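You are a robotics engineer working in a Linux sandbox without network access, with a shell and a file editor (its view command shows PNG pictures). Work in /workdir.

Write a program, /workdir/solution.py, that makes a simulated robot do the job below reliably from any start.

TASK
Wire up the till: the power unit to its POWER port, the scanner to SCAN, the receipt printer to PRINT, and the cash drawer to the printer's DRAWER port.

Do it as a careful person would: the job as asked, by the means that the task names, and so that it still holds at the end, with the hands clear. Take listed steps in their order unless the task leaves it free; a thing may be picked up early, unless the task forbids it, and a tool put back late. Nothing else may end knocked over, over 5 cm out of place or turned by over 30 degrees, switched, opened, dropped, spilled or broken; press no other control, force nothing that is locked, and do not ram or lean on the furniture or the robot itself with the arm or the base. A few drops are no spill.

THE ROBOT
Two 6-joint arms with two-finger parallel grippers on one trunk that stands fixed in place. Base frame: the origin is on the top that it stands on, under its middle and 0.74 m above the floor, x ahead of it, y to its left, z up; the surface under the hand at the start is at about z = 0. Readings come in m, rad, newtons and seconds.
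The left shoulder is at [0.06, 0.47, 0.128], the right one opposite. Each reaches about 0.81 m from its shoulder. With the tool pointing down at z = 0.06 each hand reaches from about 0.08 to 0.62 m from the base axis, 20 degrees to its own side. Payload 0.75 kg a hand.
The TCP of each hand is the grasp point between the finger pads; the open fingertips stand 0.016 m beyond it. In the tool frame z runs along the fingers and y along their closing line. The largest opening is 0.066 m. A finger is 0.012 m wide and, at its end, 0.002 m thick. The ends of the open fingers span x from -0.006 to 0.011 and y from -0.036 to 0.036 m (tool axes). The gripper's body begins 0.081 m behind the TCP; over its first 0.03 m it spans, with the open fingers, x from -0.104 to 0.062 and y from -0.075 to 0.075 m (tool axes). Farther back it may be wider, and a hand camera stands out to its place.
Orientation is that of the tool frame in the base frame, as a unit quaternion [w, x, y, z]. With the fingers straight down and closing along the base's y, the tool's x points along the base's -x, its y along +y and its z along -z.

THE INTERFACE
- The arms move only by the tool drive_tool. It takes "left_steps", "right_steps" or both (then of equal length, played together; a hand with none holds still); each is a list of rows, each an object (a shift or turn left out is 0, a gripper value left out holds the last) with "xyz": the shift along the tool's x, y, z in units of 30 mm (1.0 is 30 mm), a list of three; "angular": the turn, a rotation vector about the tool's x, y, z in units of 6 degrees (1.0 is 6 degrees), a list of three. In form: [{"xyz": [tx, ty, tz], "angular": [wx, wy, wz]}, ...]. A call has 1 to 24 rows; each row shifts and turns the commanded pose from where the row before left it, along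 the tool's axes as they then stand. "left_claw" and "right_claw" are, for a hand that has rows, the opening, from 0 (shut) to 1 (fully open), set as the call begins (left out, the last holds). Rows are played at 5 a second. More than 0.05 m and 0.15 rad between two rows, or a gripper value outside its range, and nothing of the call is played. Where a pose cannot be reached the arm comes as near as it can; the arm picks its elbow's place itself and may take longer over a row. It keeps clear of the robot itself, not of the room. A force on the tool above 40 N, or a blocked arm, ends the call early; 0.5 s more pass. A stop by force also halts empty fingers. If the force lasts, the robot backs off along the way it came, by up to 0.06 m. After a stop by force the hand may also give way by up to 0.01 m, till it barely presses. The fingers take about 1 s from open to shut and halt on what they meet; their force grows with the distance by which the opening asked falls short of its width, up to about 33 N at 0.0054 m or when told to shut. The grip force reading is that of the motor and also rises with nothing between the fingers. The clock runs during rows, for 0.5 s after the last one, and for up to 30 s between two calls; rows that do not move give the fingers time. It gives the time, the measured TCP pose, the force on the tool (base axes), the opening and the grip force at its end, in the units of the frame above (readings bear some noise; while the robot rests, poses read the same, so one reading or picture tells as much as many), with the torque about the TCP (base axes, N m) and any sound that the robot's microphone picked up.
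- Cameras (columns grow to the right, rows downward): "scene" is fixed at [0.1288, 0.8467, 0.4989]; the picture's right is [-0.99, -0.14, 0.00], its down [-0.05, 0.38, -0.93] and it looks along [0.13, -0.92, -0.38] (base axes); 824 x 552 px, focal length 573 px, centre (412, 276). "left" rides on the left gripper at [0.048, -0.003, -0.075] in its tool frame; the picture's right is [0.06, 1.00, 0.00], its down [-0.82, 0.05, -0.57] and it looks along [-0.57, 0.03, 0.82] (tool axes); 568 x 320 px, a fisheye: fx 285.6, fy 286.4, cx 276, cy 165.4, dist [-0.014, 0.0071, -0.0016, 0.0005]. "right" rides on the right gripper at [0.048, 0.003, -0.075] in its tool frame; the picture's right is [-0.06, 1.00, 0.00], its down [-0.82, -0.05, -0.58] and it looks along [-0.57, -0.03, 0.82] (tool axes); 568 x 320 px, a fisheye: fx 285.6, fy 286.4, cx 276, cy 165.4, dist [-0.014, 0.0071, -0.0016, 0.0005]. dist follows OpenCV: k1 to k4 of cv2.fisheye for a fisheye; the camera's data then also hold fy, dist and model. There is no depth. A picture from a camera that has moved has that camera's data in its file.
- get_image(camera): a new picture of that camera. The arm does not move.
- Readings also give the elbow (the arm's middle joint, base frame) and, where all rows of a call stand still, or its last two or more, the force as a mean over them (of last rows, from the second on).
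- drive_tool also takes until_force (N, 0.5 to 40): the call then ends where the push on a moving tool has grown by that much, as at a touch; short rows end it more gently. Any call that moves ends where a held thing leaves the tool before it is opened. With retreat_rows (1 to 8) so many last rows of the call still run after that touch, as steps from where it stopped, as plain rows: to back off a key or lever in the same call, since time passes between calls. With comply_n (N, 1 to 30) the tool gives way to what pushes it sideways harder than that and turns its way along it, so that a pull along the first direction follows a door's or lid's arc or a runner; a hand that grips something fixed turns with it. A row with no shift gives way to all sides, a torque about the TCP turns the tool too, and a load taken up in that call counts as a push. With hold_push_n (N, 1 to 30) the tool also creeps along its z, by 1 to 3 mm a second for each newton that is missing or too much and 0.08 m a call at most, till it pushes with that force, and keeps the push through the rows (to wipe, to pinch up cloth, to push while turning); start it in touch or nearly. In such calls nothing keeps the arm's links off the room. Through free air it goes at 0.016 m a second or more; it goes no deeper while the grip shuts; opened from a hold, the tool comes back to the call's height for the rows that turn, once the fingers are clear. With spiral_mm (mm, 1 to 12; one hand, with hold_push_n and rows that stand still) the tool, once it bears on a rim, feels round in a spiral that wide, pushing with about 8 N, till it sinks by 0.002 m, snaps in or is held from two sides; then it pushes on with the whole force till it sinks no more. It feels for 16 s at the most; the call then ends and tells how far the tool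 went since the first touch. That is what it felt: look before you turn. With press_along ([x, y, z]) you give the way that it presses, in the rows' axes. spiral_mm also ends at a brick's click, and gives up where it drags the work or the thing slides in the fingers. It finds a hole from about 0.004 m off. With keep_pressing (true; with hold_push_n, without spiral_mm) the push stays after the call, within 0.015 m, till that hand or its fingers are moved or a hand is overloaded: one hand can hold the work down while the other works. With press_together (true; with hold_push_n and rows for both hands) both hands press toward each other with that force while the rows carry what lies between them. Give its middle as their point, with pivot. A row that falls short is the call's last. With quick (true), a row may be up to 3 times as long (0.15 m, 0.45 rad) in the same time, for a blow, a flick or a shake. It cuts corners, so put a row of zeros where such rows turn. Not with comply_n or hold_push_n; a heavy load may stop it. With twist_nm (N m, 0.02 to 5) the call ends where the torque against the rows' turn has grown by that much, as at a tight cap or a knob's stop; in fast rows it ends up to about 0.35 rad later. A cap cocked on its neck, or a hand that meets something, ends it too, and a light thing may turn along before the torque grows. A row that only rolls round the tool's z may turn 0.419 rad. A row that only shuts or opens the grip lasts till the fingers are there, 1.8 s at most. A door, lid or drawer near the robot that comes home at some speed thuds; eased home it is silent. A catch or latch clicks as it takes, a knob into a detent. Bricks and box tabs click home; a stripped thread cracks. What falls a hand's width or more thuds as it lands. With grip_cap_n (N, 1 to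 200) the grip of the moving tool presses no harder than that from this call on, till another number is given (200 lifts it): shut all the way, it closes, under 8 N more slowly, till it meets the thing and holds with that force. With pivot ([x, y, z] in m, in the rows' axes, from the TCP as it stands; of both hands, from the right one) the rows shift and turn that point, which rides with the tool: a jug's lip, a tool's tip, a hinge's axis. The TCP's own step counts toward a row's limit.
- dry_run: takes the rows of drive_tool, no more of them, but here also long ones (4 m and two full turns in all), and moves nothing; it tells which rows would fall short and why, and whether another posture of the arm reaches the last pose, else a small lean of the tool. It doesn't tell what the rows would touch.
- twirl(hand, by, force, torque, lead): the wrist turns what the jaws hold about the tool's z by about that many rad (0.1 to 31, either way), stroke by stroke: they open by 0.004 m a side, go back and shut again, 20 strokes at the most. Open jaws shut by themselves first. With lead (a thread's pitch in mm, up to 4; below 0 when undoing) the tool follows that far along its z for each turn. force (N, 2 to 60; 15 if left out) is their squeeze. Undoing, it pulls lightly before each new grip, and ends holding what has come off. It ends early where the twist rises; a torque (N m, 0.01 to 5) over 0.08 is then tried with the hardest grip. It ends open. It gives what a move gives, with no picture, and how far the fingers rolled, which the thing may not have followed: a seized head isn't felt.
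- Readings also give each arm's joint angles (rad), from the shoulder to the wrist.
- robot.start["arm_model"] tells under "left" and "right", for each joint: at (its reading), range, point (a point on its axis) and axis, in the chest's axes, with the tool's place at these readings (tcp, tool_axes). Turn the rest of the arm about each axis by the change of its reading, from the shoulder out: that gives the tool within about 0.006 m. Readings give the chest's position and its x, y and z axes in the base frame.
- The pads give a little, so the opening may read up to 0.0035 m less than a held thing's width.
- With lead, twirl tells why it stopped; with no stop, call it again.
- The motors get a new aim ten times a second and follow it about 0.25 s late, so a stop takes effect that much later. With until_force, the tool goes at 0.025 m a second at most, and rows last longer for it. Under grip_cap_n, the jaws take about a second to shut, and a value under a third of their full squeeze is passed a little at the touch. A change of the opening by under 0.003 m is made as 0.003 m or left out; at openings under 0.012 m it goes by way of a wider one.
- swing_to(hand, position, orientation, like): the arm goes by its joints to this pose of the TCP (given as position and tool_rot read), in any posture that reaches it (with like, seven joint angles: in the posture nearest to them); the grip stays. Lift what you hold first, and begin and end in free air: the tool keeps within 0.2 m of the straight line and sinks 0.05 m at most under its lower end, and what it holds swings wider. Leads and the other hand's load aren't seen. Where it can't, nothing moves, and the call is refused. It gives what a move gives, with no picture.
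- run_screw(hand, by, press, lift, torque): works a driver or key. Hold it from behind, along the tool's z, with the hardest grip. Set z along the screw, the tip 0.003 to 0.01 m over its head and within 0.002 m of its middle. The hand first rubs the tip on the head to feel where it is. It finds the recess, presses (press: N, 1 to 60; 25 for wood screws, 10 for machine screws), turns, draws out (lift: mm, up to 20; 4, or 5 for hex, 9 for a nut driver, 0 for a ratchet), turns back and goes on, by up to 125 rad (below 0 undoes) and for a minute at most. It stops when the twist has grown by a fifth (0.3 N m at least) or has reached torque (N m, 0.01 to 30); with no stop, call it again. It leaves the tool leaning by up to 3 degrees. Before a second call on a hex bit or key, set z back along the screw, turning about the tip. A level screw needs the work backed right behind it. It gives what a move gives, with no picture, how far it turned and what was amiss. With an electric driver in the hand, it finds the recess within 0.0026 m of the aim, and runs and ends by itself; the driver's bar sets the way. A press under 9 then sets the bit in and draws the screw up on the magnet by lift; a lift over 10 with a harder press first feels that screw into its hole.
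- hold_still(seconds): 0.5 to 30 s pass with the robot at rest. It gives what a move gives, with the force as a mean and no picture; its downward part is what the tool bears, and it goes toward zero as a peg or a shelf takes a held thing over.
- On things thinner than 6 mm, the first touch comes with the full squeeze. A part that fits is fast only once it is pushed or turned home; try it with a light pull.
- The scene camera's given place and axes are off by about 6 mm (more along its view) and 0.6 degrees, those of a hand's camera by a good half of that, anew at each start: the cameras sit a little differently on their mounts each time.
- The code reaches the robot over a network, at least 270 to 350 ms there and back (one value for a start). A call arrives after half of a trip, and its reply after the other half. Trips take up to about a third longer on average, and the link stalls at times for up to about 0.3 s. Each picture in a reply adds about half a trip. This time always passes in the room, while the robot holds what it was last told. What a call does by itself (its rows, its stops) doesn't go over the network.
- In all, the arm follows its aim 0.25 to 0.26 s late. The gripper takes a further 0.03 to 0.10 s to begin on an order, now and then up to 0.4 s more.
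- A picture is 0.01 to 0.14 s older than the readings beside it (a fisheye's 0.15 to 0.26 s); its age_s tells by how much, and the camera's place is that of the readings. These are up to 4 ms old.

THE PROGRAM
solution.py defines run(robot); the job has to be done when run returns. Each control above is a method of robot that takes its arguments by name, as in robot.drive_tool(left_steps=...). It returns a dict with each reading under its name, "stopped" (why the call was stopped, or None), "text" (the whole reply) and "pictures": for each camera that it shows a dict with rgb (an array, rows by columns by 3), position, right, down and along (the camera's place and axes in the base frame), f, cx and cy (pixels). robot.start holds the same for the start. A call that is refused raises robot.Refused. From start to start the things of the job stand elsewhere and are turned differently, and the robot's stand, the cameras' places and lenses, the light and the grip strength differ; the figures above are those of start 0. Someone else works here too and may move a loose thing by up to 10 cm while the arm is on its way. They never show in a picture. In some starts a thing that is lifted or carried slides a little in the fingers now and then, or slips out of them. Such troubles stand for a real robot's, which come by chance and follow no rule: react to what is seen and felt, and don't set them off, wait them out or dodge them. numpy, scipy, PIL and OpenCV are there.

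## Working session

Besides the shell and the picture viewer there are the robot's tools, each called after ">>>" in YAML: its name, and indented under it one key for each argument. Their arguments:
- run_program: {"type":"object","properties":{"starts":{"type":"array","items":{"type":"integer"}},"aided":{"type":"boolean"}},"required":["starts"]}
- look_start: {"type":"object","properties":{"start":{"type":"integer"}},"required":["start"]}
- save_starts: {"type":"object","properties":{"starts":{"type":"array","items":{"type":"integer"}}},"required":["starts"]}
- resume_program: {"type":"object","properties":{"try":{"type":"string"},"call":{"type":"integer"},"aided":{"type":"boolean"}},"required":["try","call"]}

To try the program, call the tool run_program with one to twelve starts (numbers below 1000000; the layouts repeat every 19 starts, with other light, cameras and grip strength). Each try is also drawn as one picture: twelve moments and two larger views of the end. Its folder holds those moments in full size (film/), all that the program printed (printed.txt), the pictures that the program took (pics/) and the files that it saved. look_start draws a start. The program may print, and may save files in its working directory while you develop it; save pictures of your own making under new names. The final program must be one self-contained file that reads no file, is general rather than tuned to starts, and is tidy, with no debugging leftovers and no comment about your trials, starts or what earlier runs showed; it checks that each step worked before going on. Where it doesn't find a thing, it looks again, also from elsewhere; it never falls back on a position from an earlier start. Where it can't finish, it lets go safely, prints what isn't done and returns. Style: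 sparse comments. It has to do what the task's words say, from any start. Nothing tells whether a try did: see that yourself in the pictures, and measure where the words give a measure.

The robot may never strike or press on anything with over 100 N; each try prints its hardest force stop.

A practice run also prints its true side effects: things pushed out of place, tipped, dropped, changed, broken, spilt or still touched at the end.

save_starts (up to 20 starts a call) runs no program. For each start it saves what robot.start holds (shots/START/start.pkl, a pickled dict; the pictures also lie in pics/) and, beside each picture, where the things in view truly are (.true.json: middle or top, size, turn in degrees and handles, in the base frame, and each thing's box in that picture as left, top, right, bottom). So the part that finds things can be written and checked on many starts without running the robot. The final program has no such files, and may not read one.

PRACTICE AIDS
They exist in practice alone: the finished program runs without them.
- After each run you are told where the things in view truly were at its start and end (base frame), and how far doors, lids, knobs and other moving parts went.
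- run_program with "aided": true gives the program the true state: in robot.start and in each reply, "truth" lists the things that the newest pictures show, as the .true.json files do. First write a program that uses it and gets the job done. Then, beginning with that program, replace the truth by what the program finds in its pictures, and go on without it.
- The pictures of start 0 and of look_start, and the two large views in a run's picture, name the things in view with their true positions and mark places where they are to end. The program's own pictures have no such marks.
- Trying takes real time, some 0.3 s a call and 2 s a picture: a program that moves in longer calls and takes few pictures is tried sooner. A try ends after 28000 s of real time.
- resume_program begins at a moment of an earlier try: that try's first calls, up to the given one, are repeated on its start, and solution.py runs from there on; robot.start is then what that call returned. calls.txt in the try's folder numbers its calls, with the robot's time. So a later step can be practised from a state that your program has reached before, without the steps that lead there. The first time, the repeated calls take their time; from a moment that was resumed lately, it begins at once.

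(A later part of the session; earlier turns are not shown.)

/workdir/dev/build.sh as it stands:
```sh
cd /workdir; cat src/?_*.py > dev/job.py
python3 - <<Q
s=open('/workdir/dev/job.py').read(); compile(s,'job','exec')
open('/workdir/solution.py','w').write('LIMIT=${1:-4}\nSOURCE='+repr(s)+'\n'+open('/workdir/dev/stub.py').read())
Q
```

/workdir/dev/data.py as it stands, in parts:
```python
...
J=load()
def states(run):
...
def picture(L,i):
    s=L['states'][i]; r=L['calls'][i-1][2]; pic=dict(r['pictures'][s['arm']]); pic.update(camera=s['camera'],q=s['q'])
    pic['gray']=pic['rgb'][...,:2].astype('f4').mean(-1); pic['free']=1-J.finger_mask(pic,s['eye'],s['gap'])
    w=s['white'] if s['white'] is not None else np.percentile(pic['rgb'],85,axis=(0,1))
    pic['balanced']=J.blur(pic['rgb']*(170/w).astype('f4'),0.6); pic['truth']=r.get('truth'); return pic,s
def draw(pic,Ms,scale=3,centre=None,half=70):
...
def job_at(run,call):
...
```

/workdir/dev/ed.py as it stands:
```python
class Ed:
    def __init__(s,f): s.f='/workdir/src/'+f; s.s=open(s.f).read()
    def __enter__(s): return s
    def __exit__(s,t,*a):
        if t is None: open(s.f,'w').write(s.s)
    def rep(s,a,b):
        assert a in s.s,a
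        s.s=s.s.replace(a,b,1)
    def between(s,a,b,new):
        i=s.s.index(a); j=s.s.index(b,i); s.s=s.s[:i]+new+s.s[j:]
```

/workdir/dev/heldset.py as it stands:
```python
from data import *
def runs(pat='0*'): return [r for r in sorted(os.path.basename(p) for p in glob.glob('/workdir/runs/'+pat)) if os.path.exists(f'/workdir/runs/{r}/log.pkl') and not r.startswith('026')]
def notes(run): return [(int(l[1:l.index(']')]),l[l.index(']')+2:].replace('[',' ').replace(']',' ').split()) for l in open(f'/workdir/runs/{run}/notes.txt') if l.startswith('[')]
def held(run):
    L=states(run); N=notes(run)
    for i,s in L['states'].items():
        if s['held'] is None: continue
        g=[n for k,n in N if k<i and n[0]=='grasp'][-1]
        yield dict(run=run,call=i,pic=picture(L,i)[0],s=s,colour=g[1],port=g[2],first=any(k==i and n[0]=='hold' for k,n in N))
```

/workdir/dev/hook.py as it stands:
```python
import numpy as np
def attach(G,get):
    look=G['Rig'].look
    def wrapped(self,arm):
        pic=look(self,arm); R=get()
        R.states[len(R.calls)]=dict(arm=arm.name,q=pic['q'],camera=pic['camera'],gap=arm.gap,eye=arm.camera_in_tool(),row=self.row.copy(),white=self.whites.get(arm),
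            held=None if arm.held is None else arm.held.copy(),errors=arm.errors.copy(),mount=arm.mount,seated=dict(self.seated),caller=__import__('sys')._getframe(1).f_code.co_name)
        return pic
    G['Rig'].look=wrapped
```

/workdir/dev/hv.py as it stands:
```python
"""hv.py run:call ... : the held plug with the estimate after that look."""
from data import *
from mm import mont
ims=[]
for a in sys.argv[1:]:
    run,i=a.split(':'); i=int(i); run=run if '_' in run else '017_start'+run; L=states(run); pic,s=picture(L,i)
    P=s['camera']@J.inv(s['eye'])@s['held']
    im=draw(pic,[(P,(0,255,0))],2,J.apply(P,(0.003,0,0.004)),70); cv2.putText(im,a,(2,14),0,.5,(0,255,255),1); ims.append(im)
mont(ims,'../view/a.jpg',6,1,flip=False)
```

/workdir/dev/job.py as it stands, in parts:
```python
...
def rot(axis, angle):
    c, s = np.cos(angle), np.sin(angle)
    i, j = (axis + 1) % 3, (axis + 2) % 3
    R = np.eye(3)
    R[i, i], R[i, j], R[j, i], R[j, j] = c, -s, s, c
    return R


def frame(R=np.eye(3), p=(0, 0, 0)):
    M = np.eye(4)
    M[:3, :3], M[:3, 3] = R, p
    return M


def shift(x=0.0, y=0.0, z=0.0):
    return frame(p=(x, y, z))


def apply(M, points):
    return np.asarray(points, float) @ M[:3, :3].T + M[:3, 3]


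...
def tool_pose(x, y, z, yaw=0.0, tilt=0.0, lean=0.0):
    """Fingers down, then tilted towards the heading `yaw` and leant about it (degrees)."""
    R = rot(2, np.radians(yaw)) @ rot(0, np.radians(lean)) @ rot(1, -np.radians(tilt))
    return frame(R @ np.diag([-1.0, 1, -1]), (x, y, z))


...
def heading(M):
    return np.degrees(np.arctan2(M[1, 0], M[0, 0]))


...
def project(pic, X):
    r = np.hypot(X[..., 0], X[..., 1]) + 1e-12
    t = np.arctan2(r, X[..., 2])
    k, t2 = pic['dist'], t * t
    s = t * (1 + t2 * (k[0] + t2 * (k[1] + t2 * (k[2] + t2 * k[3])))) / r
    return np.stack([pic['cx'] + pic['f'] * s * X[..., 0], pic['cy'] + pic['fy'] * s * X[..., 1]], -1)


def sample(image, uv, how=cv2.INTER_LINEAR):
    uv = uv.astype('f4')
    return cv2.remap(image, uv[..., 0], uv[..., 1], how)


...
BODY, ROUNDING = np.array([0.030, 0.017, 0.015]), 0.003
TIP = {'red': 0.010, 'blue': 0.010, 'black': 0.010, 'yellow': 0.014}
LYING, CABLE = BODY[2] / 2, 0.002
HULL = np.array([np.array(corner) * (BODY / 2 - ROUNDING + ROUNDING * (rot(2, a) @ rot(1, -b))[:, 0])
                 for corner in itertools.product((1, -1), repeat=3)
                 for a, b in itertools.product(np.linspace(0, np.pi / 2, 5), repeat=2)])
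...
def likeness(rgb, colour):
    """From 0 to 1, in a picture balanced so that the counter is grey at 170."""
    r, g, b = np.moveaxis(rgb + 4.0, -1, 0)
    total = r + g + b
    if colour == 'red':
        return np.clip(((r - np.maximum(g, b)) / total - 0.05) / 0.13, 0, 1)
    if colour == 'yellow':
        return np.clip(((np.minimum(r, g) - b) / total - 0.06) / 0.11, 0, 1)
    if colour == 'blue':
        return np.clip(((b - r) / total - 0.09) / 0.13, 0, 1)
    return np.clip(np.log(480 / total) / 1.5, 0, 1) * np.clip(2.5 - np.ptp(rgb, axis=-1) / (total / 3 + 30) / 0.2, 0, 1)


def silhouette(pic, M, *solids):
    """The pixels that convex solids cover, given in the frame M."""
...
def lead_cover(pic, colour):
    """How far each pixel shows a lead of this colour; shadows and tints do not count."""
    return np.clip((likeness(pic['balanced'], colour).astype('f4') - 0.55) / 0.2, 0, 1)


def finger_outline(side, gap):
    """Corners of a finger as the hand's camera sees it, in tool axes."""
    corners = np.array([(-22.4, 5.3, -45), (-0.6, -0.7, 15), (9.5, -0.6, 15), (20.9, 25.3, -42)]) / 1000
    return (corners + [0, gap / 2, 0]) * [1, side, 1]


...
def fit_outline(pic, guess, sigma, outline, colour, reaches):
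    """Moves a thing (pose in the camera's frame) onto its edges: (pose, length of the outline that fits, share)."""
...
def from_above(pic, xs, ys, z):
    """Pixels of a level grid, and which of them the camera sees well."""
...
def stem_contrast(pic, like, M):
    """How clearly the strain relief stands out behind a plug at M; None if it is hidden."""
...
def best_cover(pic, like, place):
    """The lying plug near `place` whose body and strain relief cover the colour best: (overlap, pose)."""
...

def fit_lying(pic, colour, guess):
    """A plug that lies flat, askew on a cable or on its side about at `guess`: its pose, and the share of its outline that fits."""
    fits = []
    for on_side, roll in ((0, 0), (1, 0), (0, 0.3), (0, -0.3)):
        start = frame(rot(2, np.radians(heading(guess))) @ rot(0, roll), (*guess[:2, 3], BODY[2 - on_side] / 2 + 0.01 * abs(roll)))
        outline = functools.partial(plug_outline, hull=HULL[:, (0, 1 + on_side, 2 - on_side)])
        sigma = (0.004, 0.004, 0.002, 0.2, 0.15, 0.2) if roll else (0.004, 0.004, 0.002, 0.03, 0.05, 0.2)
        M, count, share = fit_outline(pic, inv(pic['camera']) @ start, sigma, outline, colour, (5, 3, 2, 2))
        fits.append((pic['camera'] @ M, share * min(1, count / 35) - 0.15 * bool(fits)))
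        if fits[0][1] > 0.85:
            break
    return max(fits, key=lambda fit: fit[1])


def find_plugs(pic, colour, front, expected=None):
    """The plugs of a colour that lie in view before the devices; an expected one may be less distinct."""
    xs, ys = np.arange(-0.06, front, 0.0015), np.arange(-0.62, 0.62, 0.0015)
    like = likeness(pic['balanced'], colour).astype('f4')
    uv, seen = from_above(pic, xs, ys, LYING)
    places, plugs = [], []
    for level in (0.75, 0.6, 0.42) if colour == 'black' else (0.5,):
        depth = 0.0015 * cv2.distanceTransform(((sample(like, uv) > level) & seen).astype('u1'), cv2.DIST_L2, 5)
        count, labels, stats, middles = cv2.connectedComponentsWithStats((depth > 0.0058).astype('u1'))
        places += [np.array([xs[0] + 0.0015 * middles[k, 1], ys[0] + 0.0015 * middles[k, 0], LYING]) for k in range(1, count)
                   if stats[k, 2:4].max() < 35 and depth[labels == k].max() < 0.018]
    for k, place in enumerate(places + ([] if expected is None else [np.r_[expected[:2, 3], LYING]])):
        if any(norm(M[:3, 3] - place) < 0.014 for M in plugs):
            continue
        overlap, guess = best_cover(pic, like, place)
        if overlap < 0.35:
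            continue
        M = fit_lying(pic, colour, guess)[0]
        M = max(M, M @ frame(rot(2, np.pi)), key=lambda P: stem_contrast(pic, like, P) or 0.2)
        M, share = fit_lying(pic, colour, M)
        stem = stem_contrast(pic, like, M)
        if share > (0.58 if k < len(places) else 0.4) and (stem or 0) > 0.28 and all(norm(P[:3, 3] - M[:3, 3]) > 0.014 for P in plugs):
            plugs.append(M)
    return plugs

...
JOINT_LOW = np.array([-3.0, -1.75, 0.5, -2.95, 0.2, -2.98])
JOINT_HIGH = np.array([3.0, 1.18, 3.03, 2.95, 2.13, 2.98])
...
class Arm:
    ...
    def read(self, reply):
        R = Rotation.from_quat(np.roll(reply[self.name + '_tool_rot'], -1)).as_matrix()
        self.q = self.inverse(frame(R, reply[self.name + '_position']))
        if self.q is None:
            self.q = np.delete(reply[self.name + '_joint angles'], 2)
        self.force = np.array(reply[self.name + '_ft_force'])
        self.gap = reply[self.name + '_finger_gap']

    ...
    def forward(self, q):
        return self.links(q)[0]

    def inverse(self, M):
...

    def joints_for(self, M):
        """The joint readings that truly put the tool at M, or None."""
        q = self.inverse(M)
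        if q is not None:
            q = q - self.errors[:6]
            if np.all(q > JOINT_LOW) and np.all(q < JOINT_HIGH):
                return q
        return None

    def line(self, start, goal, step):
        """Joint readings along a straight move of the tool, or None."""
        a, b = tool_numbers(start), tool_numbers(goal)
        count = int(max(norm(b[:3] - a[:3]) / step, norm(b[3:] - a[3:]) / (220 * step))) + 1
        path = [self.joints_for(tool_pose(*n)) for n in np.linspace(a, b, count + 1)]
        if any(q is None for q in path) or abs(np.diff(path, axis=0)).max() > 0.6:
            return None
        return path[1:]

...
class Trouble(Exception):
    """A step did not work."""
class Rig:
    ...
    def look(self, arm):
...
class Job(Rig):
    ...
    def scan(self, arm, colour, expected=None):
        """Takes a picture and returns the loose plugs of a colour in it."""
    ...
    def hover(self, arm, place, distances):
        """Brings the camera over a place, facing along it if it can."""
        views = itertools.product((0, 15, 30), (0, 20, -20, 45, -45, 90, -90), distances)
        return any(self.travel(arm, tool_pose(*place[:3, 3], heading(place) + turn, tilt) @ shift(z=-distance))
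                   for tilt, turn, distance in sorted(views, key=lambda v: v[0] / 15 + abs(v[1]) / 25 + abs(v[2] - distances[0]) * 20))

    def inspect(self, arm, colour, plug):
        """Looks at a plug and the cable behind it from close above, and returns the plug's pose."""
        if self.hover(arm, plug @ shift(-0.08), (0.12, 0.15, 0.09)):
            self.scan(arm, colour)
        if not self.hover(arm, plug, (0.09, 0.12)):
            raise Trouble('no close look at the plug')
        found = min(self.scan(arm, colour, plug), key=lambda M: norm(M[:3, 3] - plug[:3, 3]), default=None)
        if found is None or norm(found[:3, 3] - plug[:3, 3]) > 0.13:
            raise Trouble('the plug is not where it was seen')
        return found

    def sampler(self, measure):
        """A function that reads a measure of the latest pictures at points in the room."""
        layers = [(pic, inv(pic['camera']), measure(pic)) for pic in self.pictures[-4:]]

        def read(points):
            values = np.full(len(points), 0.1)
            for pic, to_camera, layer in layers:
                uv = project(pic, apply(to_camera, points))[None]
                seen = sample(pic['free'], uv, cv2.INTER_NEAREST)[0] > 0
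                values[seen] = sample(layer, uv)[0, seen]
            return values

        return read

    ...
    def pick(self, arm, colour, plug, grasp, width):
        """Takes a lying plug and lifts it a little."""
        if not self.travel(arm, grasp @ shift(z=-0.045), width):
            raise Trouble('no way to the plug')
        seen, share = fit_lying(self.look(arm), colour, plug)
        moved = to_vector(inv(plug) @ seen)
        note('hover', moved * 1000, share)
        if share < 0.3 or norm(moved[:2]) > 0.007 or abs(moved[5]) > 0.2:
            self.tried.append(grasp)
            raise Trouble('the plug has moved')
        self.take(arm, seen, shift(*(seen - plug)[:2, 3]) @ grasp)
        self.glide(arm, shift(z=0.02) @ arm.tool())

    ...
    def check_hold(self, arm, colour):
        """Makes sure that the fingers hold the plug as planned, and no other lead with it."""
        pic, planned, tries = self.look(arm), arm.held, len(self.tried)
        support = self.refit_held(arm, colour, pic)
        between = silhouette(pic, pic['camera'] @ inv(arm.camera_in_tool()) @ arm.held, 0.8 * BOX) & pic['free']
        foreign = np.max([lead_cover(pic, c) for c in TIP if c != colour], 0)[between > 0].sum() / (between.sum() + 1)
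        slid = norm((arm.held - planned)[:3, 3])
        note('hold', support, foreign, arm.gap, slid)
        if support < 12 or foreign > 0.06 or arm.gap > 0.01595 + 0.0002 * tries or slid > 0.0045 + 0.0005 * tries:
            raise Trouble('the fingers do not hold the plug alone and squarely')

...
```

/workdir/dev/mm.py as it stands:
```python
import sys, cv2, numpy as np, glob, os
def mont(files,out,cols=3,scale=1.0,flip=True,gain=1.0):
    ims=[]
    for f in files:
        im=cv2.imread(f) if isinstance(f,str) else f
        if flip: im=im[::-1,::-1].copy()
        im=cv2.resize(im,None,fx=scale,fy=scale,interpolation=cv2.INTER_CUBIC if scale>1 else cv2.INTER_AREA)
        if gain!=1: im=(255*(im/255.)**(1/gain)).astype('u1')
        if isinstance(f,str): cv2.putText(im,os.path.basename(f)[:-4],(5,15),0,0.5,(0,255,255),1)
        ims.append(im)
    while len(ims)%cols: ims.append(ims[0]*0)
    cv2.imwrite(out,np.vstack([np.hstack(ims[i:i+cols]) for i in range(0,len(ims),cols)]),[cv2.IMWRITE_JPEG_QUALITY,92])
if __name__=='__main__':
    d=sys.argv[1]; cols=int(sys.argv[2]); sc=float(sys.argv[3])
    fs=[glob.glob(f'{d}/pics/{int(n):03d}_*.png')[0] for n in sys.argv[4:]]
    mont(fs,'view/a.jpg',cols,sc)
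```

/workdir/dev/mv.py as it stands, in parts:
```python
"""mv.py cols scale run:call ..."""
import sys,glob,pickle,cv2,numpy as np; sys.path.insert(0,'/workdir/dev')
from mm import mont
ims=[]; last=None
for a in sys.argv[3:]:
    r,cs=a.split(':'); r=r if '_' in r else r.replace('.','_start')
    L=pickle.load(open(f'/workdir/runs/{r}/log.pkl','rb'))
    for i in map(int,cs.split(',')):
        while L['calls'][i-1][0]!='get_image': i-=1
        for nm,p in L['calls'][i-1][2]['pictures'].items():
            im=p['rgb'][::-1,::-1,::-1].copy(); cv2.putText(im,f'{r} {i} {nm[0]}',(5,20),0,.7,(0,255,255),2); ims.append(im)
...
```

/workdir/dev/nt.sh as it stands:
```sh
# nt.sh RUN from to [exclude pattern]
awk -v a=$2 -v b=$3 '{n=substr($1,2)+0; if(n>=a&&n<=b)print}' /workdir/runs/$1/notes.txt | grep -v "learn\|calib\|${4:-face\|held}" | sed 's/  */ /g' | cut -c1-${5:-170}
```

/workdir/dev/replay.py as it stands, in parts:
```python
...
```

View /workdir/view/a.jpg

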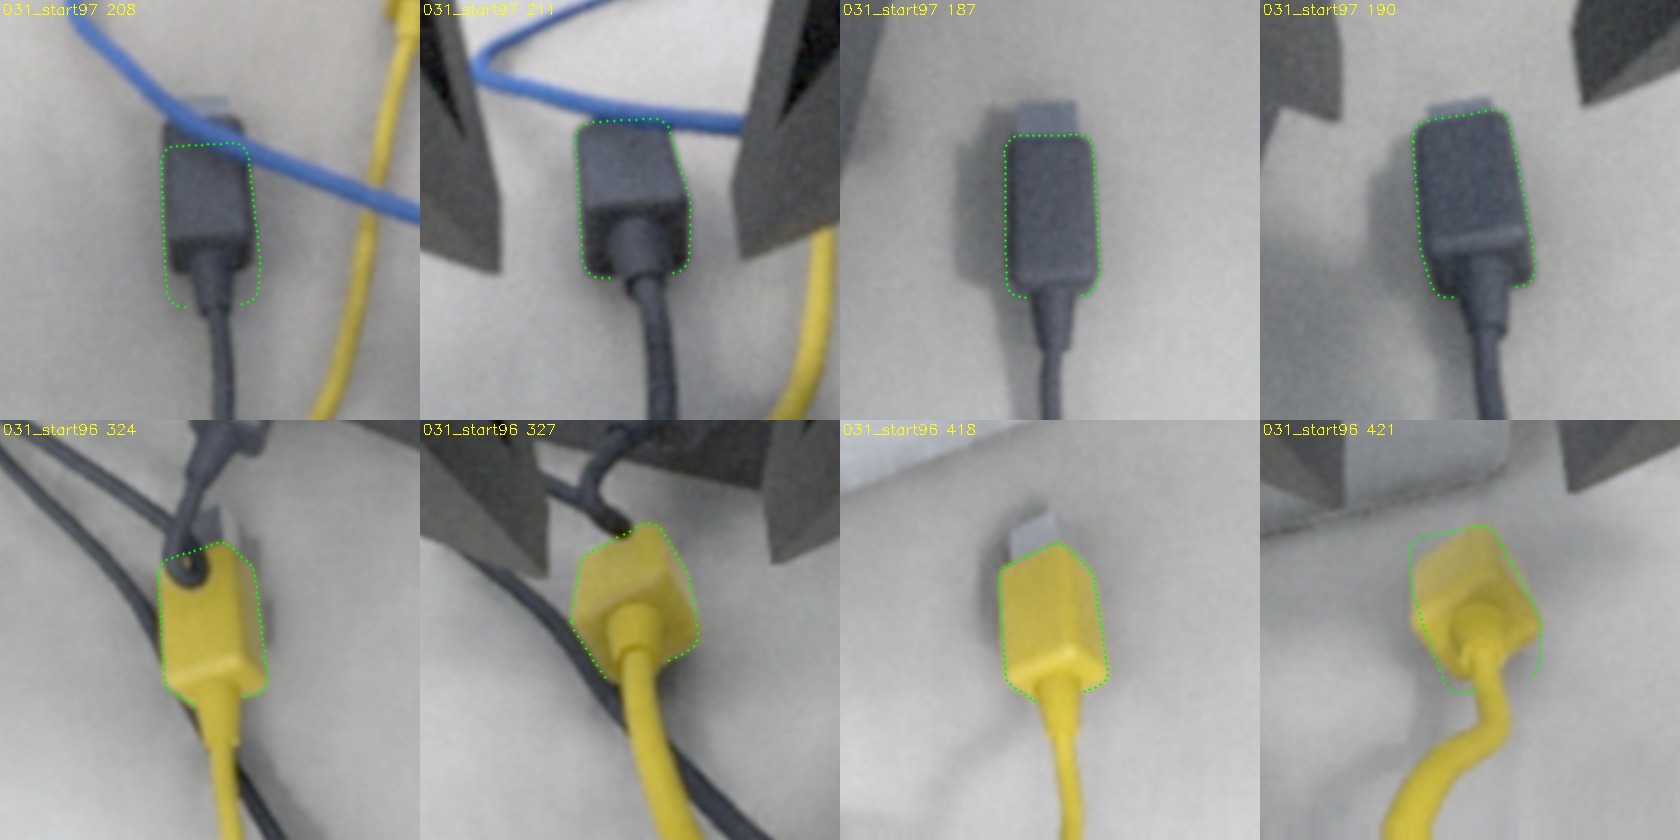

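```bash
cd /workdir/runs; grep -H "\] hold .* 0.01[234][0-9]* " 0*/notes.txt | head; cd ../dev; X='face\|tip\|held\|descent\|press\|pulling\|port \|home'; echo == 110; sh nt.sh 031_start110 180 420 "$X" 200;  echo == 104; sh nt.sh 031_start104 105 330 "$X" 200
```

```text
024_start60/notes.txt:[266] hold 21 0.01296 0.016
031_start96/notes.txt:[200] hold 28 0.01345 0.0158 0.0006793
031_start96/notes.txt:[351] hold 12 0 0.0139 0.001824
== 110
[184] options [(11.0, 'l', [0.238, 0.153], 111, 'PRINT'), (9.6, 'r', [0.238, 0.153], 111, 'PRINT'), (20.7, 'l', [0.321, -0.291], -82, 'PRINTER'), (8.6, 'r', [0.321, -0.291], -82, 'PRINTER')]
[188] grasp black PRINTER right [ 320.4 -290. 7.3] -82.19 1.945 [-82.2 32. 8. ]
[191] hover [ 3.9 0.8 0.1 -5.1 -33.8 -2.1] 1
[195] gap 0.0168
[197] hold 38 0.001031 0.0162 0.002349
[197] TROUBLE the fingers do not hold the plug alone and squarely
[202] options [(10.9, 'l', [0.238, 0.152], 112, 'PRINT'), (9.6, 'r', [0.238, 0.152], 112, 'PRINT'), (20.7, 'l', [0.324, -0.291], -82, 'PRINTER'), (12.1, 'r', [0.324, -0.291], -82, 'PRINTER')]
[206] grasp black PRINT right [239.2 153.9 7.8] 111.3 1.033 [111.3 32. 0. ]
[209] hover [ 0.3 0.6 0.2 -0.2 -14.4 -4.8] 0.9839
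[214] gap 0.0157
[216] hold 34 0.0004361 0.0157 0.001164
[237] options [(16.8, 'l', [0.331, -0.337], -78, 'PRINTER'), (5.6, 'r', [0.331, -0.337], -78, 'PRINTER')]
[241] grasp black PRINTER right [ 330.9 -335.1 7.1] -78.01 2.597 [-78. 24. 8.]
[244] hover [ 3.3 -0. -0.7 -10.2 -1. 0.4] 1
[248] gap 0.0159
[250] hold 32 0.003962 0.0157 0.002248
[274] options [(21.7, 'l', [0.257, 0.042], 99, 'DRAWER'), (16.5, 'r', [0.257, 0.042], 99, 'DRAWER'), (20.6, 'l', [0.317, -0.402], -78, 'LOCK'), (4.9, 'r', [0.317, -0.402], -78, 'LOCK')]
[278] grasp yellow LOCK right [ 317.5 -401.4 3.8] -81.93 1.119 [-81.9 32. 8. ]
[281] hover [ 4.4 -0.1 2.4 -0.2 -19.7 -3.6] 1
[285] gap 0.0159
[287] hold 34 0 0.0157 0.003786
[355] TROUBLE no loose yellow plug was found
[362] options [(16.6, 'l', [0.26, 0.044], 99, 'DRAWER'), (8.1, 'r', [0.26, 0.044], 99, 'DRAWER')]
[366] TROUBLE the plug is not where it was seen
[380] options [(16.6, 'l', [0.258, 0.041], 97, 'DRAWER'), (13.3, 'r', [0.258, 0.041], 97, 'DRAWER')]
[384] grasp yellow DRAWER right [259.9 39.3 8. ] 98.47 10.28 [98.5 32. 0. ]
[384] detour 10.07 0.04
[384] pinch 1 0.05 [266.3 -10.3 2. ] 93.47 [93.5 10. 0. ]
[386] pull [269. -30.1 7.5] 97.47
[391] gap 0.0023
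[399] options [(15.2, 'l', [0.272, -0.015], 62, 'DRAWER'), (6.6, 'r', [0.272, -0.015], 62, 'DRAWER')]
[403] grasp yellow DRAWER right [273.4 -15.5 6.2] 57.57 3.995 [57.6 32. 0. ]
[406] hover [ 0.8 -1.2 0.9 -3.4 28.3 -2.3] 1
[410] gap 0.0159
[412] hold 33 0 0.0159 0.0005346
== 104
[124] options [(5.7, 'l', [0.168, 0.229], 116, 'SCANNER'), (17.1, 'r', [0.168, 0.229], 116, 'SCANNER'), (11.7, 'l', [0.269, -0.205], -84, 'SCAN'), (11.5, 'r', [0.269, -0.205], -84, 'SCAN')]
[129] grasp blue SCANNER left [167.3 229.6 5.5] 116.4 4.87 [92.4 32. 0. ]
[133] hover [ -0.5 -0.5 1.3 -16.5 -25.7 -0.8] 0.9538
[137] gap 0.0161
[144] options [(10.1, 'l', [0.156, 0.234], 119, 'SCANNER'), (17.9, 'r', [0.156, 0.234], 119, 'SCANNER'), (11.2, 'l', [0.268, -0.197], -86, 'SCAN'), (11.7, 'r', [0.268, -0.197], -86, 'SCAN')]
[149] grasp blue SCANNER left [154.9 235.2 5.7] 119.1 6.818 [95.1 32. 0. ]
[149] detour 6.74 0
[153] hover [ -0.5 -0.5 1. -19.9 -18. -13.2] 0.8308
[157] gap 0.0158
[159] hold 25 0.03105 0.0158 0.0005343
[180] options [(5.7, 'l', [0.264, -0.115], -73, 'SCAN'), (6.5, 'r', [0.264, -0.115], -73, 'SCAN')]
[184] grasp blue SCAN left [ 263.3 -115.4 7.3] -73.37 2.674 [-73.4 32. 0. ]
[187] hover [ 0.5 0.1 -0.3 -7.7 2.1 7.8] 1
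[191] gap 0.0158
[193] hold 34 0 0.0158 0.001427
[216] options [(11.8, 'l', [0.205, 0.104], 105, 'PRINT'), (12.2, 'r', [0.205, 0.104], 105, 'PRINT'), (21.9, 'l', [0.276, -0.34], -79, 'PRINTER'), (9.6, 'r', [0.276, -0.34], -79, 'PRINTER')]
[220] grasp black PRINTER right [ 277.7 -341.5 6.4] -80.46 1.68 [-80.5 24. 8. ]
[223] hover [ 0.5 0.1 -0.2 8.3 0.5 2.3] 1
[227] gap 0.0158
[229] hold 32 0.08081 0.0158 0.001927
[229] TROUBLE the fingers do not hold the plug alone and squarely
[235] options [(11.9, 'l', [0.205, 0.104], 104, 'PRINT'), (12.2, 'r', [0.205, 0.104], 104, 'PRINT'), (21.9, 'l', [0.277, -0.341], -81, 'PRINTER'), (14.0, 'r', [0.277, -0.341], -81, 'PRINTER')]
[242] grasp black PRINT left [206.1 104.8 5.9] 103.3 4.961 [79.3 32. 8. ]
[245] hover [ 1.3 -0.4 -0.1 2.3 -9.8 5.2] 0.7846
[249] gap 0.0161
[251] hold 30 0.3302 0.0161 0.002055
[251] TROUBLE the fingers do not hold the plug alone and squarely
[257] options [(11.4, 'l', [0.205, 0.11], 87, 'PRINT'), (11.8, 'r', [0.205, 0.11], 87, 'PRINT'), (21.7, 'l', [0.277, -0.332], -81, 'PRINTER'), (13.6, 'r', [0.277, -0.332], -81, 'PRINTER')]
[262] grasp black PRINT left [206.4 111.5 5.3] 87.27 4.079 [87.3 32. 0. ]
[265] hover [ 0.8 0.3 0.7 -11.4 -32. -2.2] 0.7692
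[269] gap 0.0158
[271] hold 21 0.2551 0.0158 0.0007545
[271] TROUBLE the fingers do not hold the plug alone and squarely
[281] options [(16.8, 'l', [0.206, 0.113], 89, 'PRINT'), (17.3, 'r', [0.206, 0.113], 89, 'PRINT'), (21.7, 'l', [0.277, -0.332], -82, 'PRINTER'), (13.7, 'r', [0.277, -0.332], -82, 'PRINTER')]
[285] grasp black PRINTER right [ 277.5 -333. 6.3] -82.42 5.53 [-82.4 32. 16. ]
[285] detour 4.926 0
[288] hover [ 1.1 0.2 -0.1 7.2 -9.4 -1.4] 0.9077
[292] gap 0.0174
[294] hold 12 0.05431 0.0164 0.002359
[317] stop 36 [ 9.4 -0.4 2. ] False
[327] gap 0.0161
```

```bash
cd /workdir/dev; python3 hv.py 031_start110:197 031_start104:229 031_start104:251 031_start104:271 031_start104:294 031_start107:306 031_start107:326 031_start136:143 031_start136:171 031_start136:555; cp ../view/a.jpg ../view/b.jpg; python3 mv.py 3 1 031.110:312,316,362,364,366,384; sh nt.sh 031_start104 290 350 'face' 200; grep -B3 "TROUBLE the fingers do not" ../runs/031_start107/notes.txt ../runs/031_start136/notes.txt | grep "\] hold"
```

```text
[291] descent [-0.5 -0.1 0.4] [0. 1.5 1. ]
[292] gap 0.0174
[294] held 0.0164 [ 0.1 -0.2 -2.3 -26. -1.7 0.7] 12
[294] hold 12 0.05431 0.0164 0.002359
[299] held 0.0164 [ -0.9 -0. 0.5 -60.8 -10.4 0.2] 40
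[299] tip [-23. -0.9 2.5 -69.1 -14.7 3.8]
[301] held 0.0164 [-0.1 -0. 0. -6.4 -0.8 -0. ] 41
[301] tip [-11. -0.6 -0.8 -6.1 -4.2 -1.6]
[303] held 0.0164 [-0. -0. 0.1 -3. -2. -0.1] 28
[303] tip [-6.2 -1.2 0.5 -6. 1.7 -4.9]
[304] tip [-0.8 0.9 4.2 0.5 -0.4 -7.5]
[305] tip [-0.8 0.4 1.8 5.3 -2.8 -1.9]
[306] tip [-0.7 0.2 1.5 6.7 -2.9 0.6]
[307] tip [-0.6 -0.1 0.4 7.2 -2.7 -1.2]
[308] press 0 [ 4.1 -0.1 0.9] [-2.2 -4.2 -0.6] False
[309] press 6 [ 6.1 -0.2 0.7] [-8. -3.5 1. ] False
[310] press 11 [ 6.1 -0.1 0.6] [-16.5 -3.9 1.7] False
[311] press 16 [ 6.2 -0. 0.6] [-21. -5.1 0.2] False
[312] press 20 [ 6.6 -0.1 0.7] [-23.8 -3.9 0.4] False
[313] press 24 [ 7.1 -0.5 1. ] [-27.9 -2.2 6.6] False
[314] press 28 [ 8.1 -0.2 1.3] [-28.3 -5.9 4.3] False
[315] press 28 [ 9.2 -0.1 1.5] [-27.1 -4.9 3. ] False
[316] press 28 [10.2 0. 1.4] [-28.5 -4.5 4. ] False
[317] stop 36 [ 9.4 -0.4 2. ] False
[321] port PRINTER
[321] home False [-2.9 -1.2 -0.1 -0.4 2. -2.7] 15 0.2206
[321] home True [ -8.4 -6.6 -4.5 -23.4 -166.3 268.4] 45 0.6522
[326] descent [0.3 0.9 0.6] [-1.5 -3.7 0.5]
[327] gap 0.0161
[328] held 0.0161 [ 3.2 -0.1 -3.9 -24.4 -148.9 -1.4] 29
[330] held 0.0161 [-0. 0.1 0. -3.6 4.3 0.6] 36
[330] tip [ -21.4 -0.1 -1. 7.4 -305.7 262.3]
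[333] held 0.0161 [-0.2 0. 0.2 -2.5 5.2 0.6] 37
[333] tip [-13.2 0.6 0.6 -0.9 3.4 -2.8]
[335] held 0.0161 [-0.1 0. 0.1 -2.2 6.3 0.7] 37
[335] tip [-4.6 -0.8 -0.3 -3.3 11.4 -4.7]
[336] tip [-1.5 0.7 -0.2 -1.5 11.3 -4.5]
[337] press 0 [ 2.9 0.8 -0.7] [-3.3 -4.2 0.1] False
[338] press 6 [ 5.7 -0.1 -0.8] [-8.3 -3.7 -1.6] False
[339] press 11 [ 6.7 -0.1 -1.1] [-13.6 -2.9 -0.8] False
[340] press 16 [ 7.5 0.2 -1. ] [-19.4 -3.8 -2. ] False
[341] press 20 [11.9 -0.3 -1.4] [-21.9 0.8 1.5] True
[346] port PRINTER
[346] home False [ 0.1 -0.1 -0.5 0.4 22.8 -6.8] 68 1
../runs/031_start107/notes.txt-[306] hold 8 0 0.0175 0
../runs/031_start107/notes.txt-[326] hold -6 0 0.0175 0
../runs/031_start136/notes.txt-[143] hold 30 0 0.0168 0.00433
../runs/031_start136/notes.txt-[171] hold 29 0 0.0165 0.001685
../runs/031_start136/notes.txt-[555] hold 16 0.1659 0.016 0.001015
```

View /workdir/view/b.jpg

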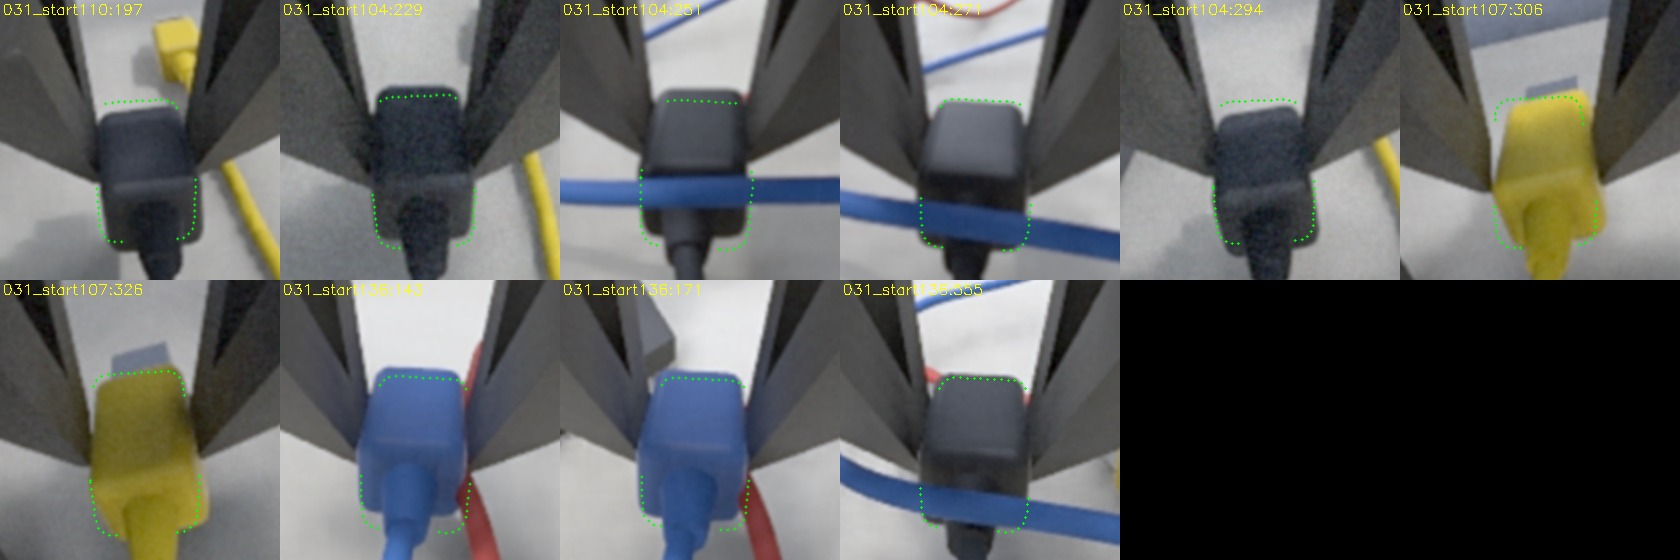

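View /workdir/view/a.jpg

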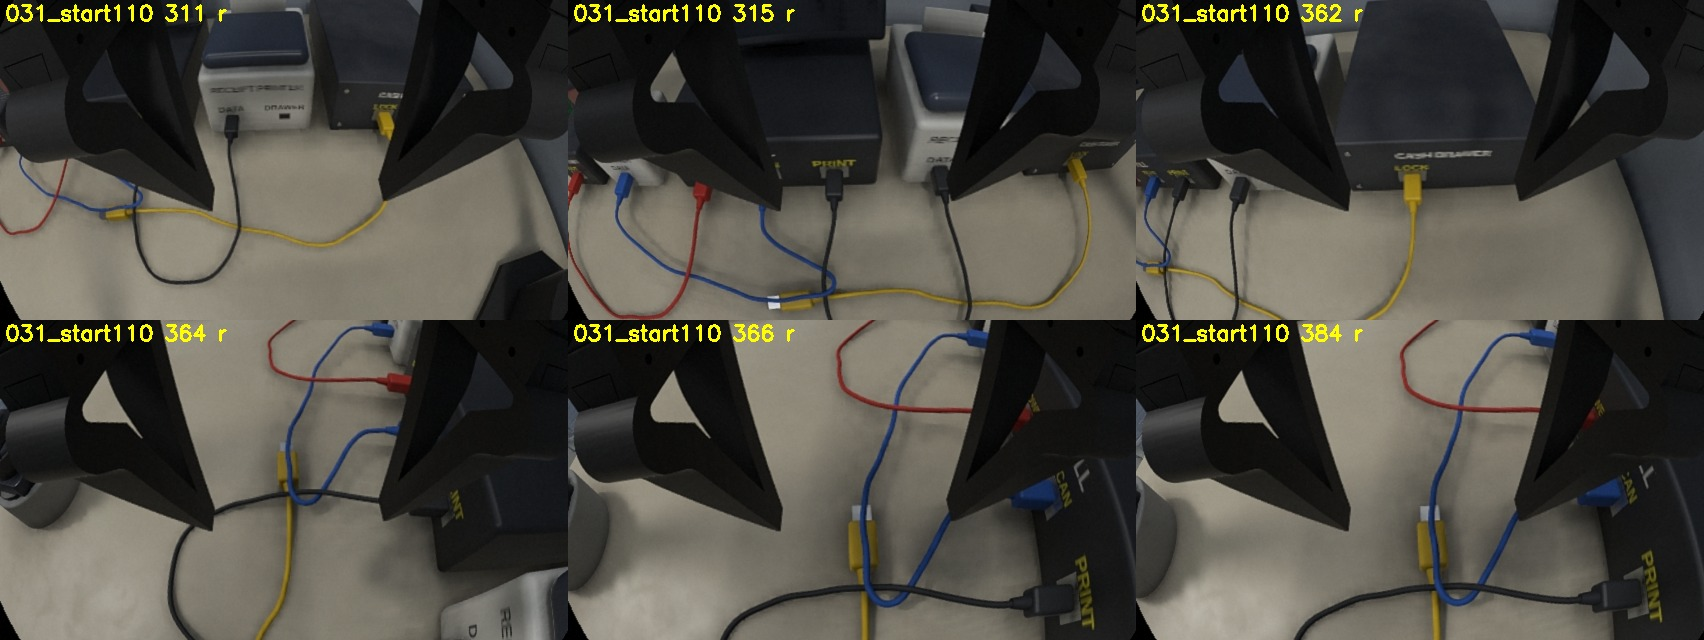

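```bash
cd /workdir/dev; X='face\|pulling\|port \|home\|options'; sh nt.sh 031_start94 232 275 "$X" 200; echo; sh nt.sh 031_start101 185 225 "$X" 200; echo; sh nt.sh 031_start101 355 385 "$X" 200; echo;  sh nt.sh 031_start102 315 345 "$X" 200
```

```text
[245] grasp black PRINT left [241.2 192.4 8.8] 125.7 4.567 [113.7 24. 0. ]
[249] hover [ 0.7 -0.8 -0.4 8.3 -20. 38.2] 0.7164
[252] descent [0.5 0.4 0.6] [ 0.2 -1.1 2.5]
[253] gap 0.0159
[253] TROUBLE a pose was out of reach
[260] grasp black PRINT left [235.1 204.7 7.7] 80.74 7.241 [80.7 32. 0. ]
[260] detour 7.109 0
[263] hover [ 6. 0.2 -0. 13.6 27.3 -12.7] 0.7389
[266] descent [ 1.1 -0.4 2.3] [ 0.8 -2.5 0.5]
[267] descent [ 1.1 -0.4 1.1] [ 1.2 -1.1 1.8]
[268] gap 0.0159
[270] held 0.0159 [ 1.6 -0.3 0.5 1.4 12.2 -0.6] 30
[270] hold 30 0 0.0159 0.001688
[275] held 0.0159 [ 0.4 -0. -0.2 0.6 -3.2 0.1] 30
[275] tip [-24.7 -2.2 1. 7.9 -0.9 0.4]

[199] grasp black PRINTER right [ 106.7 -234.4 5.8] -95.82 1.667 [-95.8 24. -8. ]
[202] hover [ -1.9 0. 4. -29.4 -33.8 12.3] 0.653
[205] descent [ 0.6 0.1 -0.4] [1.7 2.5 1.9]
[206] gap 0.0157
[206] TROUBLE a pose was out of reach
[225] grasp black PRINT left [150.8 215. 5.6] 84.32 0.0006104 [84.3 32. 0. ]

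[360] grasp yellow DRAWER right [247.4 22. 4.2] 71.68 2.264 [95.7 32. 0. ]
[363] hover [-0.3 -1.9 3.6 7.5 -2.3 -7.8] 0.8308
[366] descent [6.8 1. 4. ] [ 2.7 -1.9 4.1]
[367] descent [6.1 2.1 2.5] [3.5 0.2 4.5]
[367] TROUBLE the fingers did not get down
[375] grasp yellow DRAWER right [252.8 36.7 3.7] 66.05 5.269 [66.1 32. 0. ]
[375] detour 4.759 0
[378] hover [ -0.8 -1.9 3.3 -4.3 -13.2 -8. ] 0.875
[381] descent [-0.2 0.6 0.5] [-1.9 -5.6 0.8]
[382] gap 0.0157
[384] held 0.0157 [-0.4 1.2 -0.2 1.7 1. 0.5] 23
[384] hold 23 0.0006879 0.0157 0.001262

[322] grasp yellow DRAWER right [281.6 29.8 5.6] 63.69 6.936 [63.7 32. -0. ]
[322] detour 4.639 0
[325] hover [ 1.4 -1.2 0.3 -1.4 -28.6 -6.6] 0.8889
[328] descent [0.4 2.6 5.7] [-3.4 -6. 5.9]
[328] TROUBLE the fingers did not get down
[336] grasp yellow DRAWER right [287.9 28.4 5.3] 62.51 11.19 [62.5 32. -0. ]
[336] detour 8.856 0
[336] pinch 1.181 0.05 [264.8 -15.9 2. ] 62.51 [62.5 10. 0. ]
[338] pull [255.5 -33.6 7.5] 62.51
[341] descent [-0.3 -1.3 0.8] [-0.7 -3. 6.5]
[342] gap 0.0018
```

```bash
cd /workdir/dev; cat > t3.py <<'E'
from data import *
np.set_printoptions(precision=3,suppress=True,linewidth=200)
for run,c in (('031_start94',253),('031_start101',206)):
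    job,L=job_at(run,c)
    print([j['range'] for j in L['start']['arm_model']['left']['joints']] if isinstance(L['start']['arm_model']['left'],dict) and 'joints' in L['start']['arm_model']['left'] else L['start']['arm_model']['left'])
    for a in job.arms: print(a.name,a.q,a.inverse(J.shift(z=.02)@a.forward(a.q)))
E
python3 t3.py
```

```text
{'at': [1.04318, 0.27943, 0.0, 0.81943, 0.00035, 2.06298, 1.0383], 'range': [[-3.05433, 3.05433], [-1.81514, 1.22173], [0.0, 0.0], [0.03491, 3.10669], [-3.05433, 3.05433], [-1.8326, 2.19911], [-3.05433, 3.05433]], 'point': [[0.06, 0.47, -0.048], [0.06, 0.47, 0.0], [0.06, 0.47, 0.0], [0.1305, 0.3491, 0.272], [0.2201, 0.1952, 0.3629], [0.265, 0.1182, 0.4084], [0.2639, 0.12, 0.3037]], 'axis': [[0.0, 0.0, -1.0], [0.8641, 0.5034, 0.0], [0.0, 0.0, 0.0], [0.8641, 0.5034, 0.0], [-0.4484, 0.7696, -0.4547], [0.8641, 0.5032, -0.0004], [0.0104, -0.0172, 0.9998]], 'slides': [False, False, False, False, False, False, False], 'tcp': [0.263, 0.1216, 0.2087], 'tool_axes': [[-0.9999, 0.0043, 0.0097], [0.0045, 0.9998, 0.0171], [-0.0096, 0.0172, -0.9998]]}
left [ 1.034  0.397  1.798 -0.062  1.37   2.985] [ 1.034  0.36   1.779 -0.062  1.426  2.981]
right [ 0.058 -0.387  2.003  0.029  1.572  0.086] [ 0.058 -0.388  1.937  0.029  1.639  0.088]
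{'at': [1.03969, 0.21764, 0.0, 0.91106, 0.00105, 2.03401, 1.03673], 'range': [[-3.05433, 3.05433], [-1.81514, 1.22173], [0.0, 0.0], [0.03491, 3.10669], [-3.05433, 3.05433], [-1.8326, 2.19911], [-3.05433, 3.05433]], 'point': [[0.06, 0.47, -0.048], [0.06, 0.47, 0.0], [0.06, 0.47, 0.0], [0.1223, 0.364, 0.2801], [0.2138, 0.2081, 0.3656], [0.2596, 0.1302, 0.4084], [0.2584, 0.132, 0.3037]], 'axis': [[0.0, 0.0, -1.0], [0.8622, 0.5065, 0.0], [0.0, 0.0, 0.0], [0.8622, 0.5065, 0.0], [-0.4578, 0.7794, -0.4277], [0.8625, 0.5061, -0.0009], [0.0115, -0.0178, 0.9998]], 'slides': [False, False, False, False, False, False, False], 'tcp': [0.2574, 0.1337, 0.2087], 'tool_axes': [[-0.9999, 0.0026, 0.0108], [0.0028, 0.9998, 0.0178], [-0.0107, 0.0178, -0.9998]]}
left [ 0.241 -0.616  2.087  0.08   1.704 -0.08 ] [ 0.241 -0.607  2.015  0.08   1.767 -0.074]
right [1.326 0.192 2.155 0.074 1.213 2.977] [1.326 0.145 2.136 0.072 1.28  2.983]
```

```bash
cd /workdir/dev; cp job.py job_031.py; cat > e1.py <<'E'
from ed import Ed
with Ed('d_arm.py') as e:
    e.rep("def joints_for(self, M):","def joints_for(self, M, leeway=0.0):")
    e.rep("if np.all(q > JOINT_LOW) and np.all(q < JOINT_HIGH):","if np.all(q > JOINT_LOW - leeway) and np.all(q < JOINT_HIGH + leeway):")
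    e.rep("path = [self.joints_for(tool_pose(*n)) for n","path = [self.joints_for(tool_pose(*n), 0.03) for n")
with Ed('c_plug.py') as e:
    e.rep("return np.clip(((b - r) / total - 0.09) / 0.13, 0, 1)","return np.clip(np.minimum(((b - r) / total - 0.09) / 0.13, (b - r - 10) / 16), 0, 1)")
    e.rep('''def finger_outline(side, gap):''','''def other_leads(pic, colour, but=None):
    return np.max([lead_cover(pic, c) for c in TIP if c not in (colour, but)], 0)


def unhidden(pic, colour):
    """The picture with what other coloured leads hide marked as unseen."""
    hidden = cv2.dilate((other_leads(pic, colour, 'black') > 0.3).astype('u1'), np.ones((3, 3), 'u1'))
    return dict(pic, free=pic['free'] & 1 - hidden)


def finger_outline(side, gap):''')
    e.between('def fit_lying(pic','def find_plugs','''def fit_lying(pic, colour, guess):
    """A plug that lies flat, on its side or askew about at `guess`: its pose, and the share of its outline that fits."""
    level, fits = rot(2, np.radians(heading(guess))), []
    starts = [(frame(level, (*guess[:2, 3], BODY[2 - on_side] / 2)), on_side, (0.03, 0.05)) for on_side in (0, 1)]
    starts += [(frame(level @ rot(0, roll), (*guess[:2, 3], LYING + 0.003)), 0, (0.2, 0.15)) for roll in (0.3, -0.3)]
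    for start, on_side, tumble in starts + [(guess, 0, (0.1, 0.1))] * int(guess[2, 2] < 0.98):
        outline = functools.partial(plug_outline, hull=HULL[:, (0, 1 + on_side, 2 - on_side)])
        sigma = (0.004, 0.004, 0.002, *tumble, 0.2)
        M, count, share = fit_outline(pic, inv(pic['camera']) @ start, sigma, outline, colour, (5, 3, 2, 2))
        fits.append((pic['camera'] @ M, share * min(1, count / 35) - 0.15 * bool(fits)))
        if fits[0][1] > 0.85:
            break
    return max(fits, key=lambda fit: fit[1])


def blobs(pic, like, colour, front):
    """Places before the devices where a colour covers about as much as a plug does."""
    xs, ys = np.arange(-0.06, front, 0.0015), np.arange(-0.62, 0.62, 0.0015)
    uv, seen = from_above(pic, xs, ys, LYING)
    crossed = cv2.dilate((sample(other_leads(pic, colour), uv) > 0.3).astype('u1'), np.ones((3, 3), 'u1'))
    for level in (0.75, 0.6, 0.42) if colour == 'black' else (0.5,):
        area = ((sample(like, uv) > level) & seen).astype('u1')
        area |= crossed & cv2.morphologyEx(area, cv2.MORPH_CLOSE, np.ones((6, 6), 'u1'))
        depth = 0.0015 * cv2.distanceTransform(area, cv2.DIST_L2, 5)
        count, labels, stats, middles = cv2.connectedComponentsWithStats((depth > 0.0058).astype('u1'))
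        for k in range(1, count):
            if stats[k, 2:4].max() < 35 and depth[labels == k].max() < 0.018:
                yield np.array([xs[0] + 0.0015 * middles[k, 1], ys[0] + 0.0015 * middles[k, 0], LYING])


''')
s=open('../src/c_plug.py').read()
s=s[:s.index('def find_plugs')]+'''def find_plugs(pic, colour, front, expected=None):
    """The plugs of a colour that lie in view before the devices; an expected one may be less distinct."""
    like = likeness(pic['balanced'], colour).astype('f4')
    places = [(place, 0.58) for place in blobs(pic, like, colour, front)]
    if expected is not None:
        places.append((np.r_[expected[:2, 3], LYING], 0.4))
    pic, plugs = unhidden(pic, colour), []
    for place, least in places:
        if any(norm(M[:3, 3] - place) < 0.014 for M in plugs):
            continue
        overlap, guess = best_cover(pic, like, place)
        if overlap < 0.35:
            continue
        M = fit_lying(pic, colour, guess)[0]
        M = max(M, M @ frame(rot(2, np.pi)), key=lambda P: stem_contrast(pic, like, P) or 0.2)
        M, share = fit_lying(pic, colour, M)
        known = expected is not None and norm((M - expected)[:2, 3]) < 0.012 and M[:3, 0] @ expected[:3, 0] > 0.9
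        distinct = (share > least and (stem_contrast(pic, like, M) or 0) > 0.28) or (known and share > 0.7)
        if distinct and all(norm((P - M)[:3, 3]) > 0.014 for P in plugs):
            plugs.append(M)
    return plugs
'''
open('../src/c_plug.py','w').write(s)
with Ed('f_job.py') as e:
    e.between("        if not self.hover(arm, plug, (0.09, 0.12)):","    def sampler",'''        for turn in (0, 0.7, -0.7):
            if self.hover(arm, plug @ frame(rot(2, turn)), (0.09, 0.12)):
                found = [M for M in self.scan(arm, colour, plug) if norm((M - plug)[:3, 3]) < 0.13]
                if found:
                    return min(found, key=lambda M: norm((M - plug)[:3, 3]))
        self.tried.append(plug)
        raise Trouble('the plug is not where it was seen')

''')
    e.rep("seen, share = fit_lying(self.look(arm), colour, plug)","seen, share = fit_lying(unhidden(self.look(arm), colour), colour, plug)")
    e.rep("foreign = np.max([lead_cover(pic, c) for c in TIP if c != colour], 0)[between > 0].sum()","foreign = other_leads(pic, colour)[between > 0].sum()")
    e.rep("if support < 12 or foreign > 0.06 or arm.gap > 0.01595 + 0.0002 * tries or slid > 0.0045 + 0.0005 * tries:",
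          "square = 0.015 < arm.gap < 0.01595 + 0.0002 * tries and slid < 0.0045 + 0.0005 * tries\n        if support < 12 or foreign > 0.06 or not square:")
E
PYTHONPATH=. python3 e1.py && sh build.sh 14; cat replay.py | head -30; nproc
```

```text
"""Replays a log against the current source as long as the calls agree in kind."""
import sys,pickle,numpy as np,time
np.set_printoptions(suppress=True,precision=1,linewidth=200)
class End(BaseException): pass
class Replay:
    class Refused(Exception): pass
    def __init__(s,run,upto=10**9):
        s.L=pickle.load(open(f'/workdir/runs/{run}/log.pkl','rb')); s.start=s.L['start']; s.i=0; s.upto=min(upto,len(s.L['calls']))
    def __getattr__(s,n):
        def g(**k):
            if s.i>=s.upto or s.L['calls'][s.i][0]!=n: raise End(f'{s.i} {n}')
            s.i+=1; return s.L['calls'][s.i-1][2]
        return g
def load(note=lambda *a:None):
    import glob
    src=''.join(open(f).read() for f in sorted(glob.glob('/workdir/src/?_*.py')))
    open('/workdir/dev/job.py','w').write(src)
    import job; job.note=note; return job
2
```

```bash
cd /workdir/dev; cat > cmpf.py <<'E'
"""cmpf.py pattern : old against new plug finder on the scan pictures."""
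from data import *
from mm import mont
import job_031 as O, time
O.note=lambda *a:None
from heldset import runs
new,lost=[],[]; n=0; t0=t1=0
for run in runs(sys.argv[1]):
    L=states(run)
    for i,s in L['states'].items():
        if s['caller']!='scan': continue
        pic,_=picture(L,i); front=s['row'][0,3]-.003
        for port,each in s['seated'].items():
            seat=s['row']@J.shift(y=J.PORTS[port][0]/1000)@J.shift(J.HOME[each]-J.TIP[each]-J.BODY[0]/2)
            pic['free']&=1-J.silhouette(pic,seat,1.25*J.BOX)
        for c in J.TIP:
            t=time.time(); A=O.find_plugs(pic,c,front); t0+=time.time()-t; t=time.time(); B=J.find_plugs(pic,c,front); t1+=time.time()-t; n+=len(A)
            for X,Y,out in ((B,A,new),(A,B,lost)):
                for M in X:
                    if not any(J.norm((M-P)[:3,3])<.008 and M[:3,0]@P[:3,0]>.9 for P in Y):
                        im=draw(pic,[(M,(0,255,0))],2,M[:3,3],45)
                        a,b=[(J.project(pic,J.apply(J.inv(pic['camera'])@M,p))) for p in ((0,0,0),(.03,0,0))]
                        cv2.line(im,(90,90),tuple((90-2*(b-a)).astype(int).tolist()),(255,0,255),1)
                        cv2.putText(im,f'{run[:3]}.{run[9:]}:{i} {c}',(2,12),0,.42,(0,255,255),1); out.append(im)
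print(n,'old;',len(new),'new;',len(lost),'lost',t0,t1)
mont(new[:70],'../view/a.jpg',10,1,flip=False); mont(lost[:50],'../view/b.jpg',10,1,flip=False)
E
time python3 cmpf.py '031*'
```

```text
Still running in the background as job /tmp/bash_jobs.1000/2ee8a5b632af (pid 9407).
```

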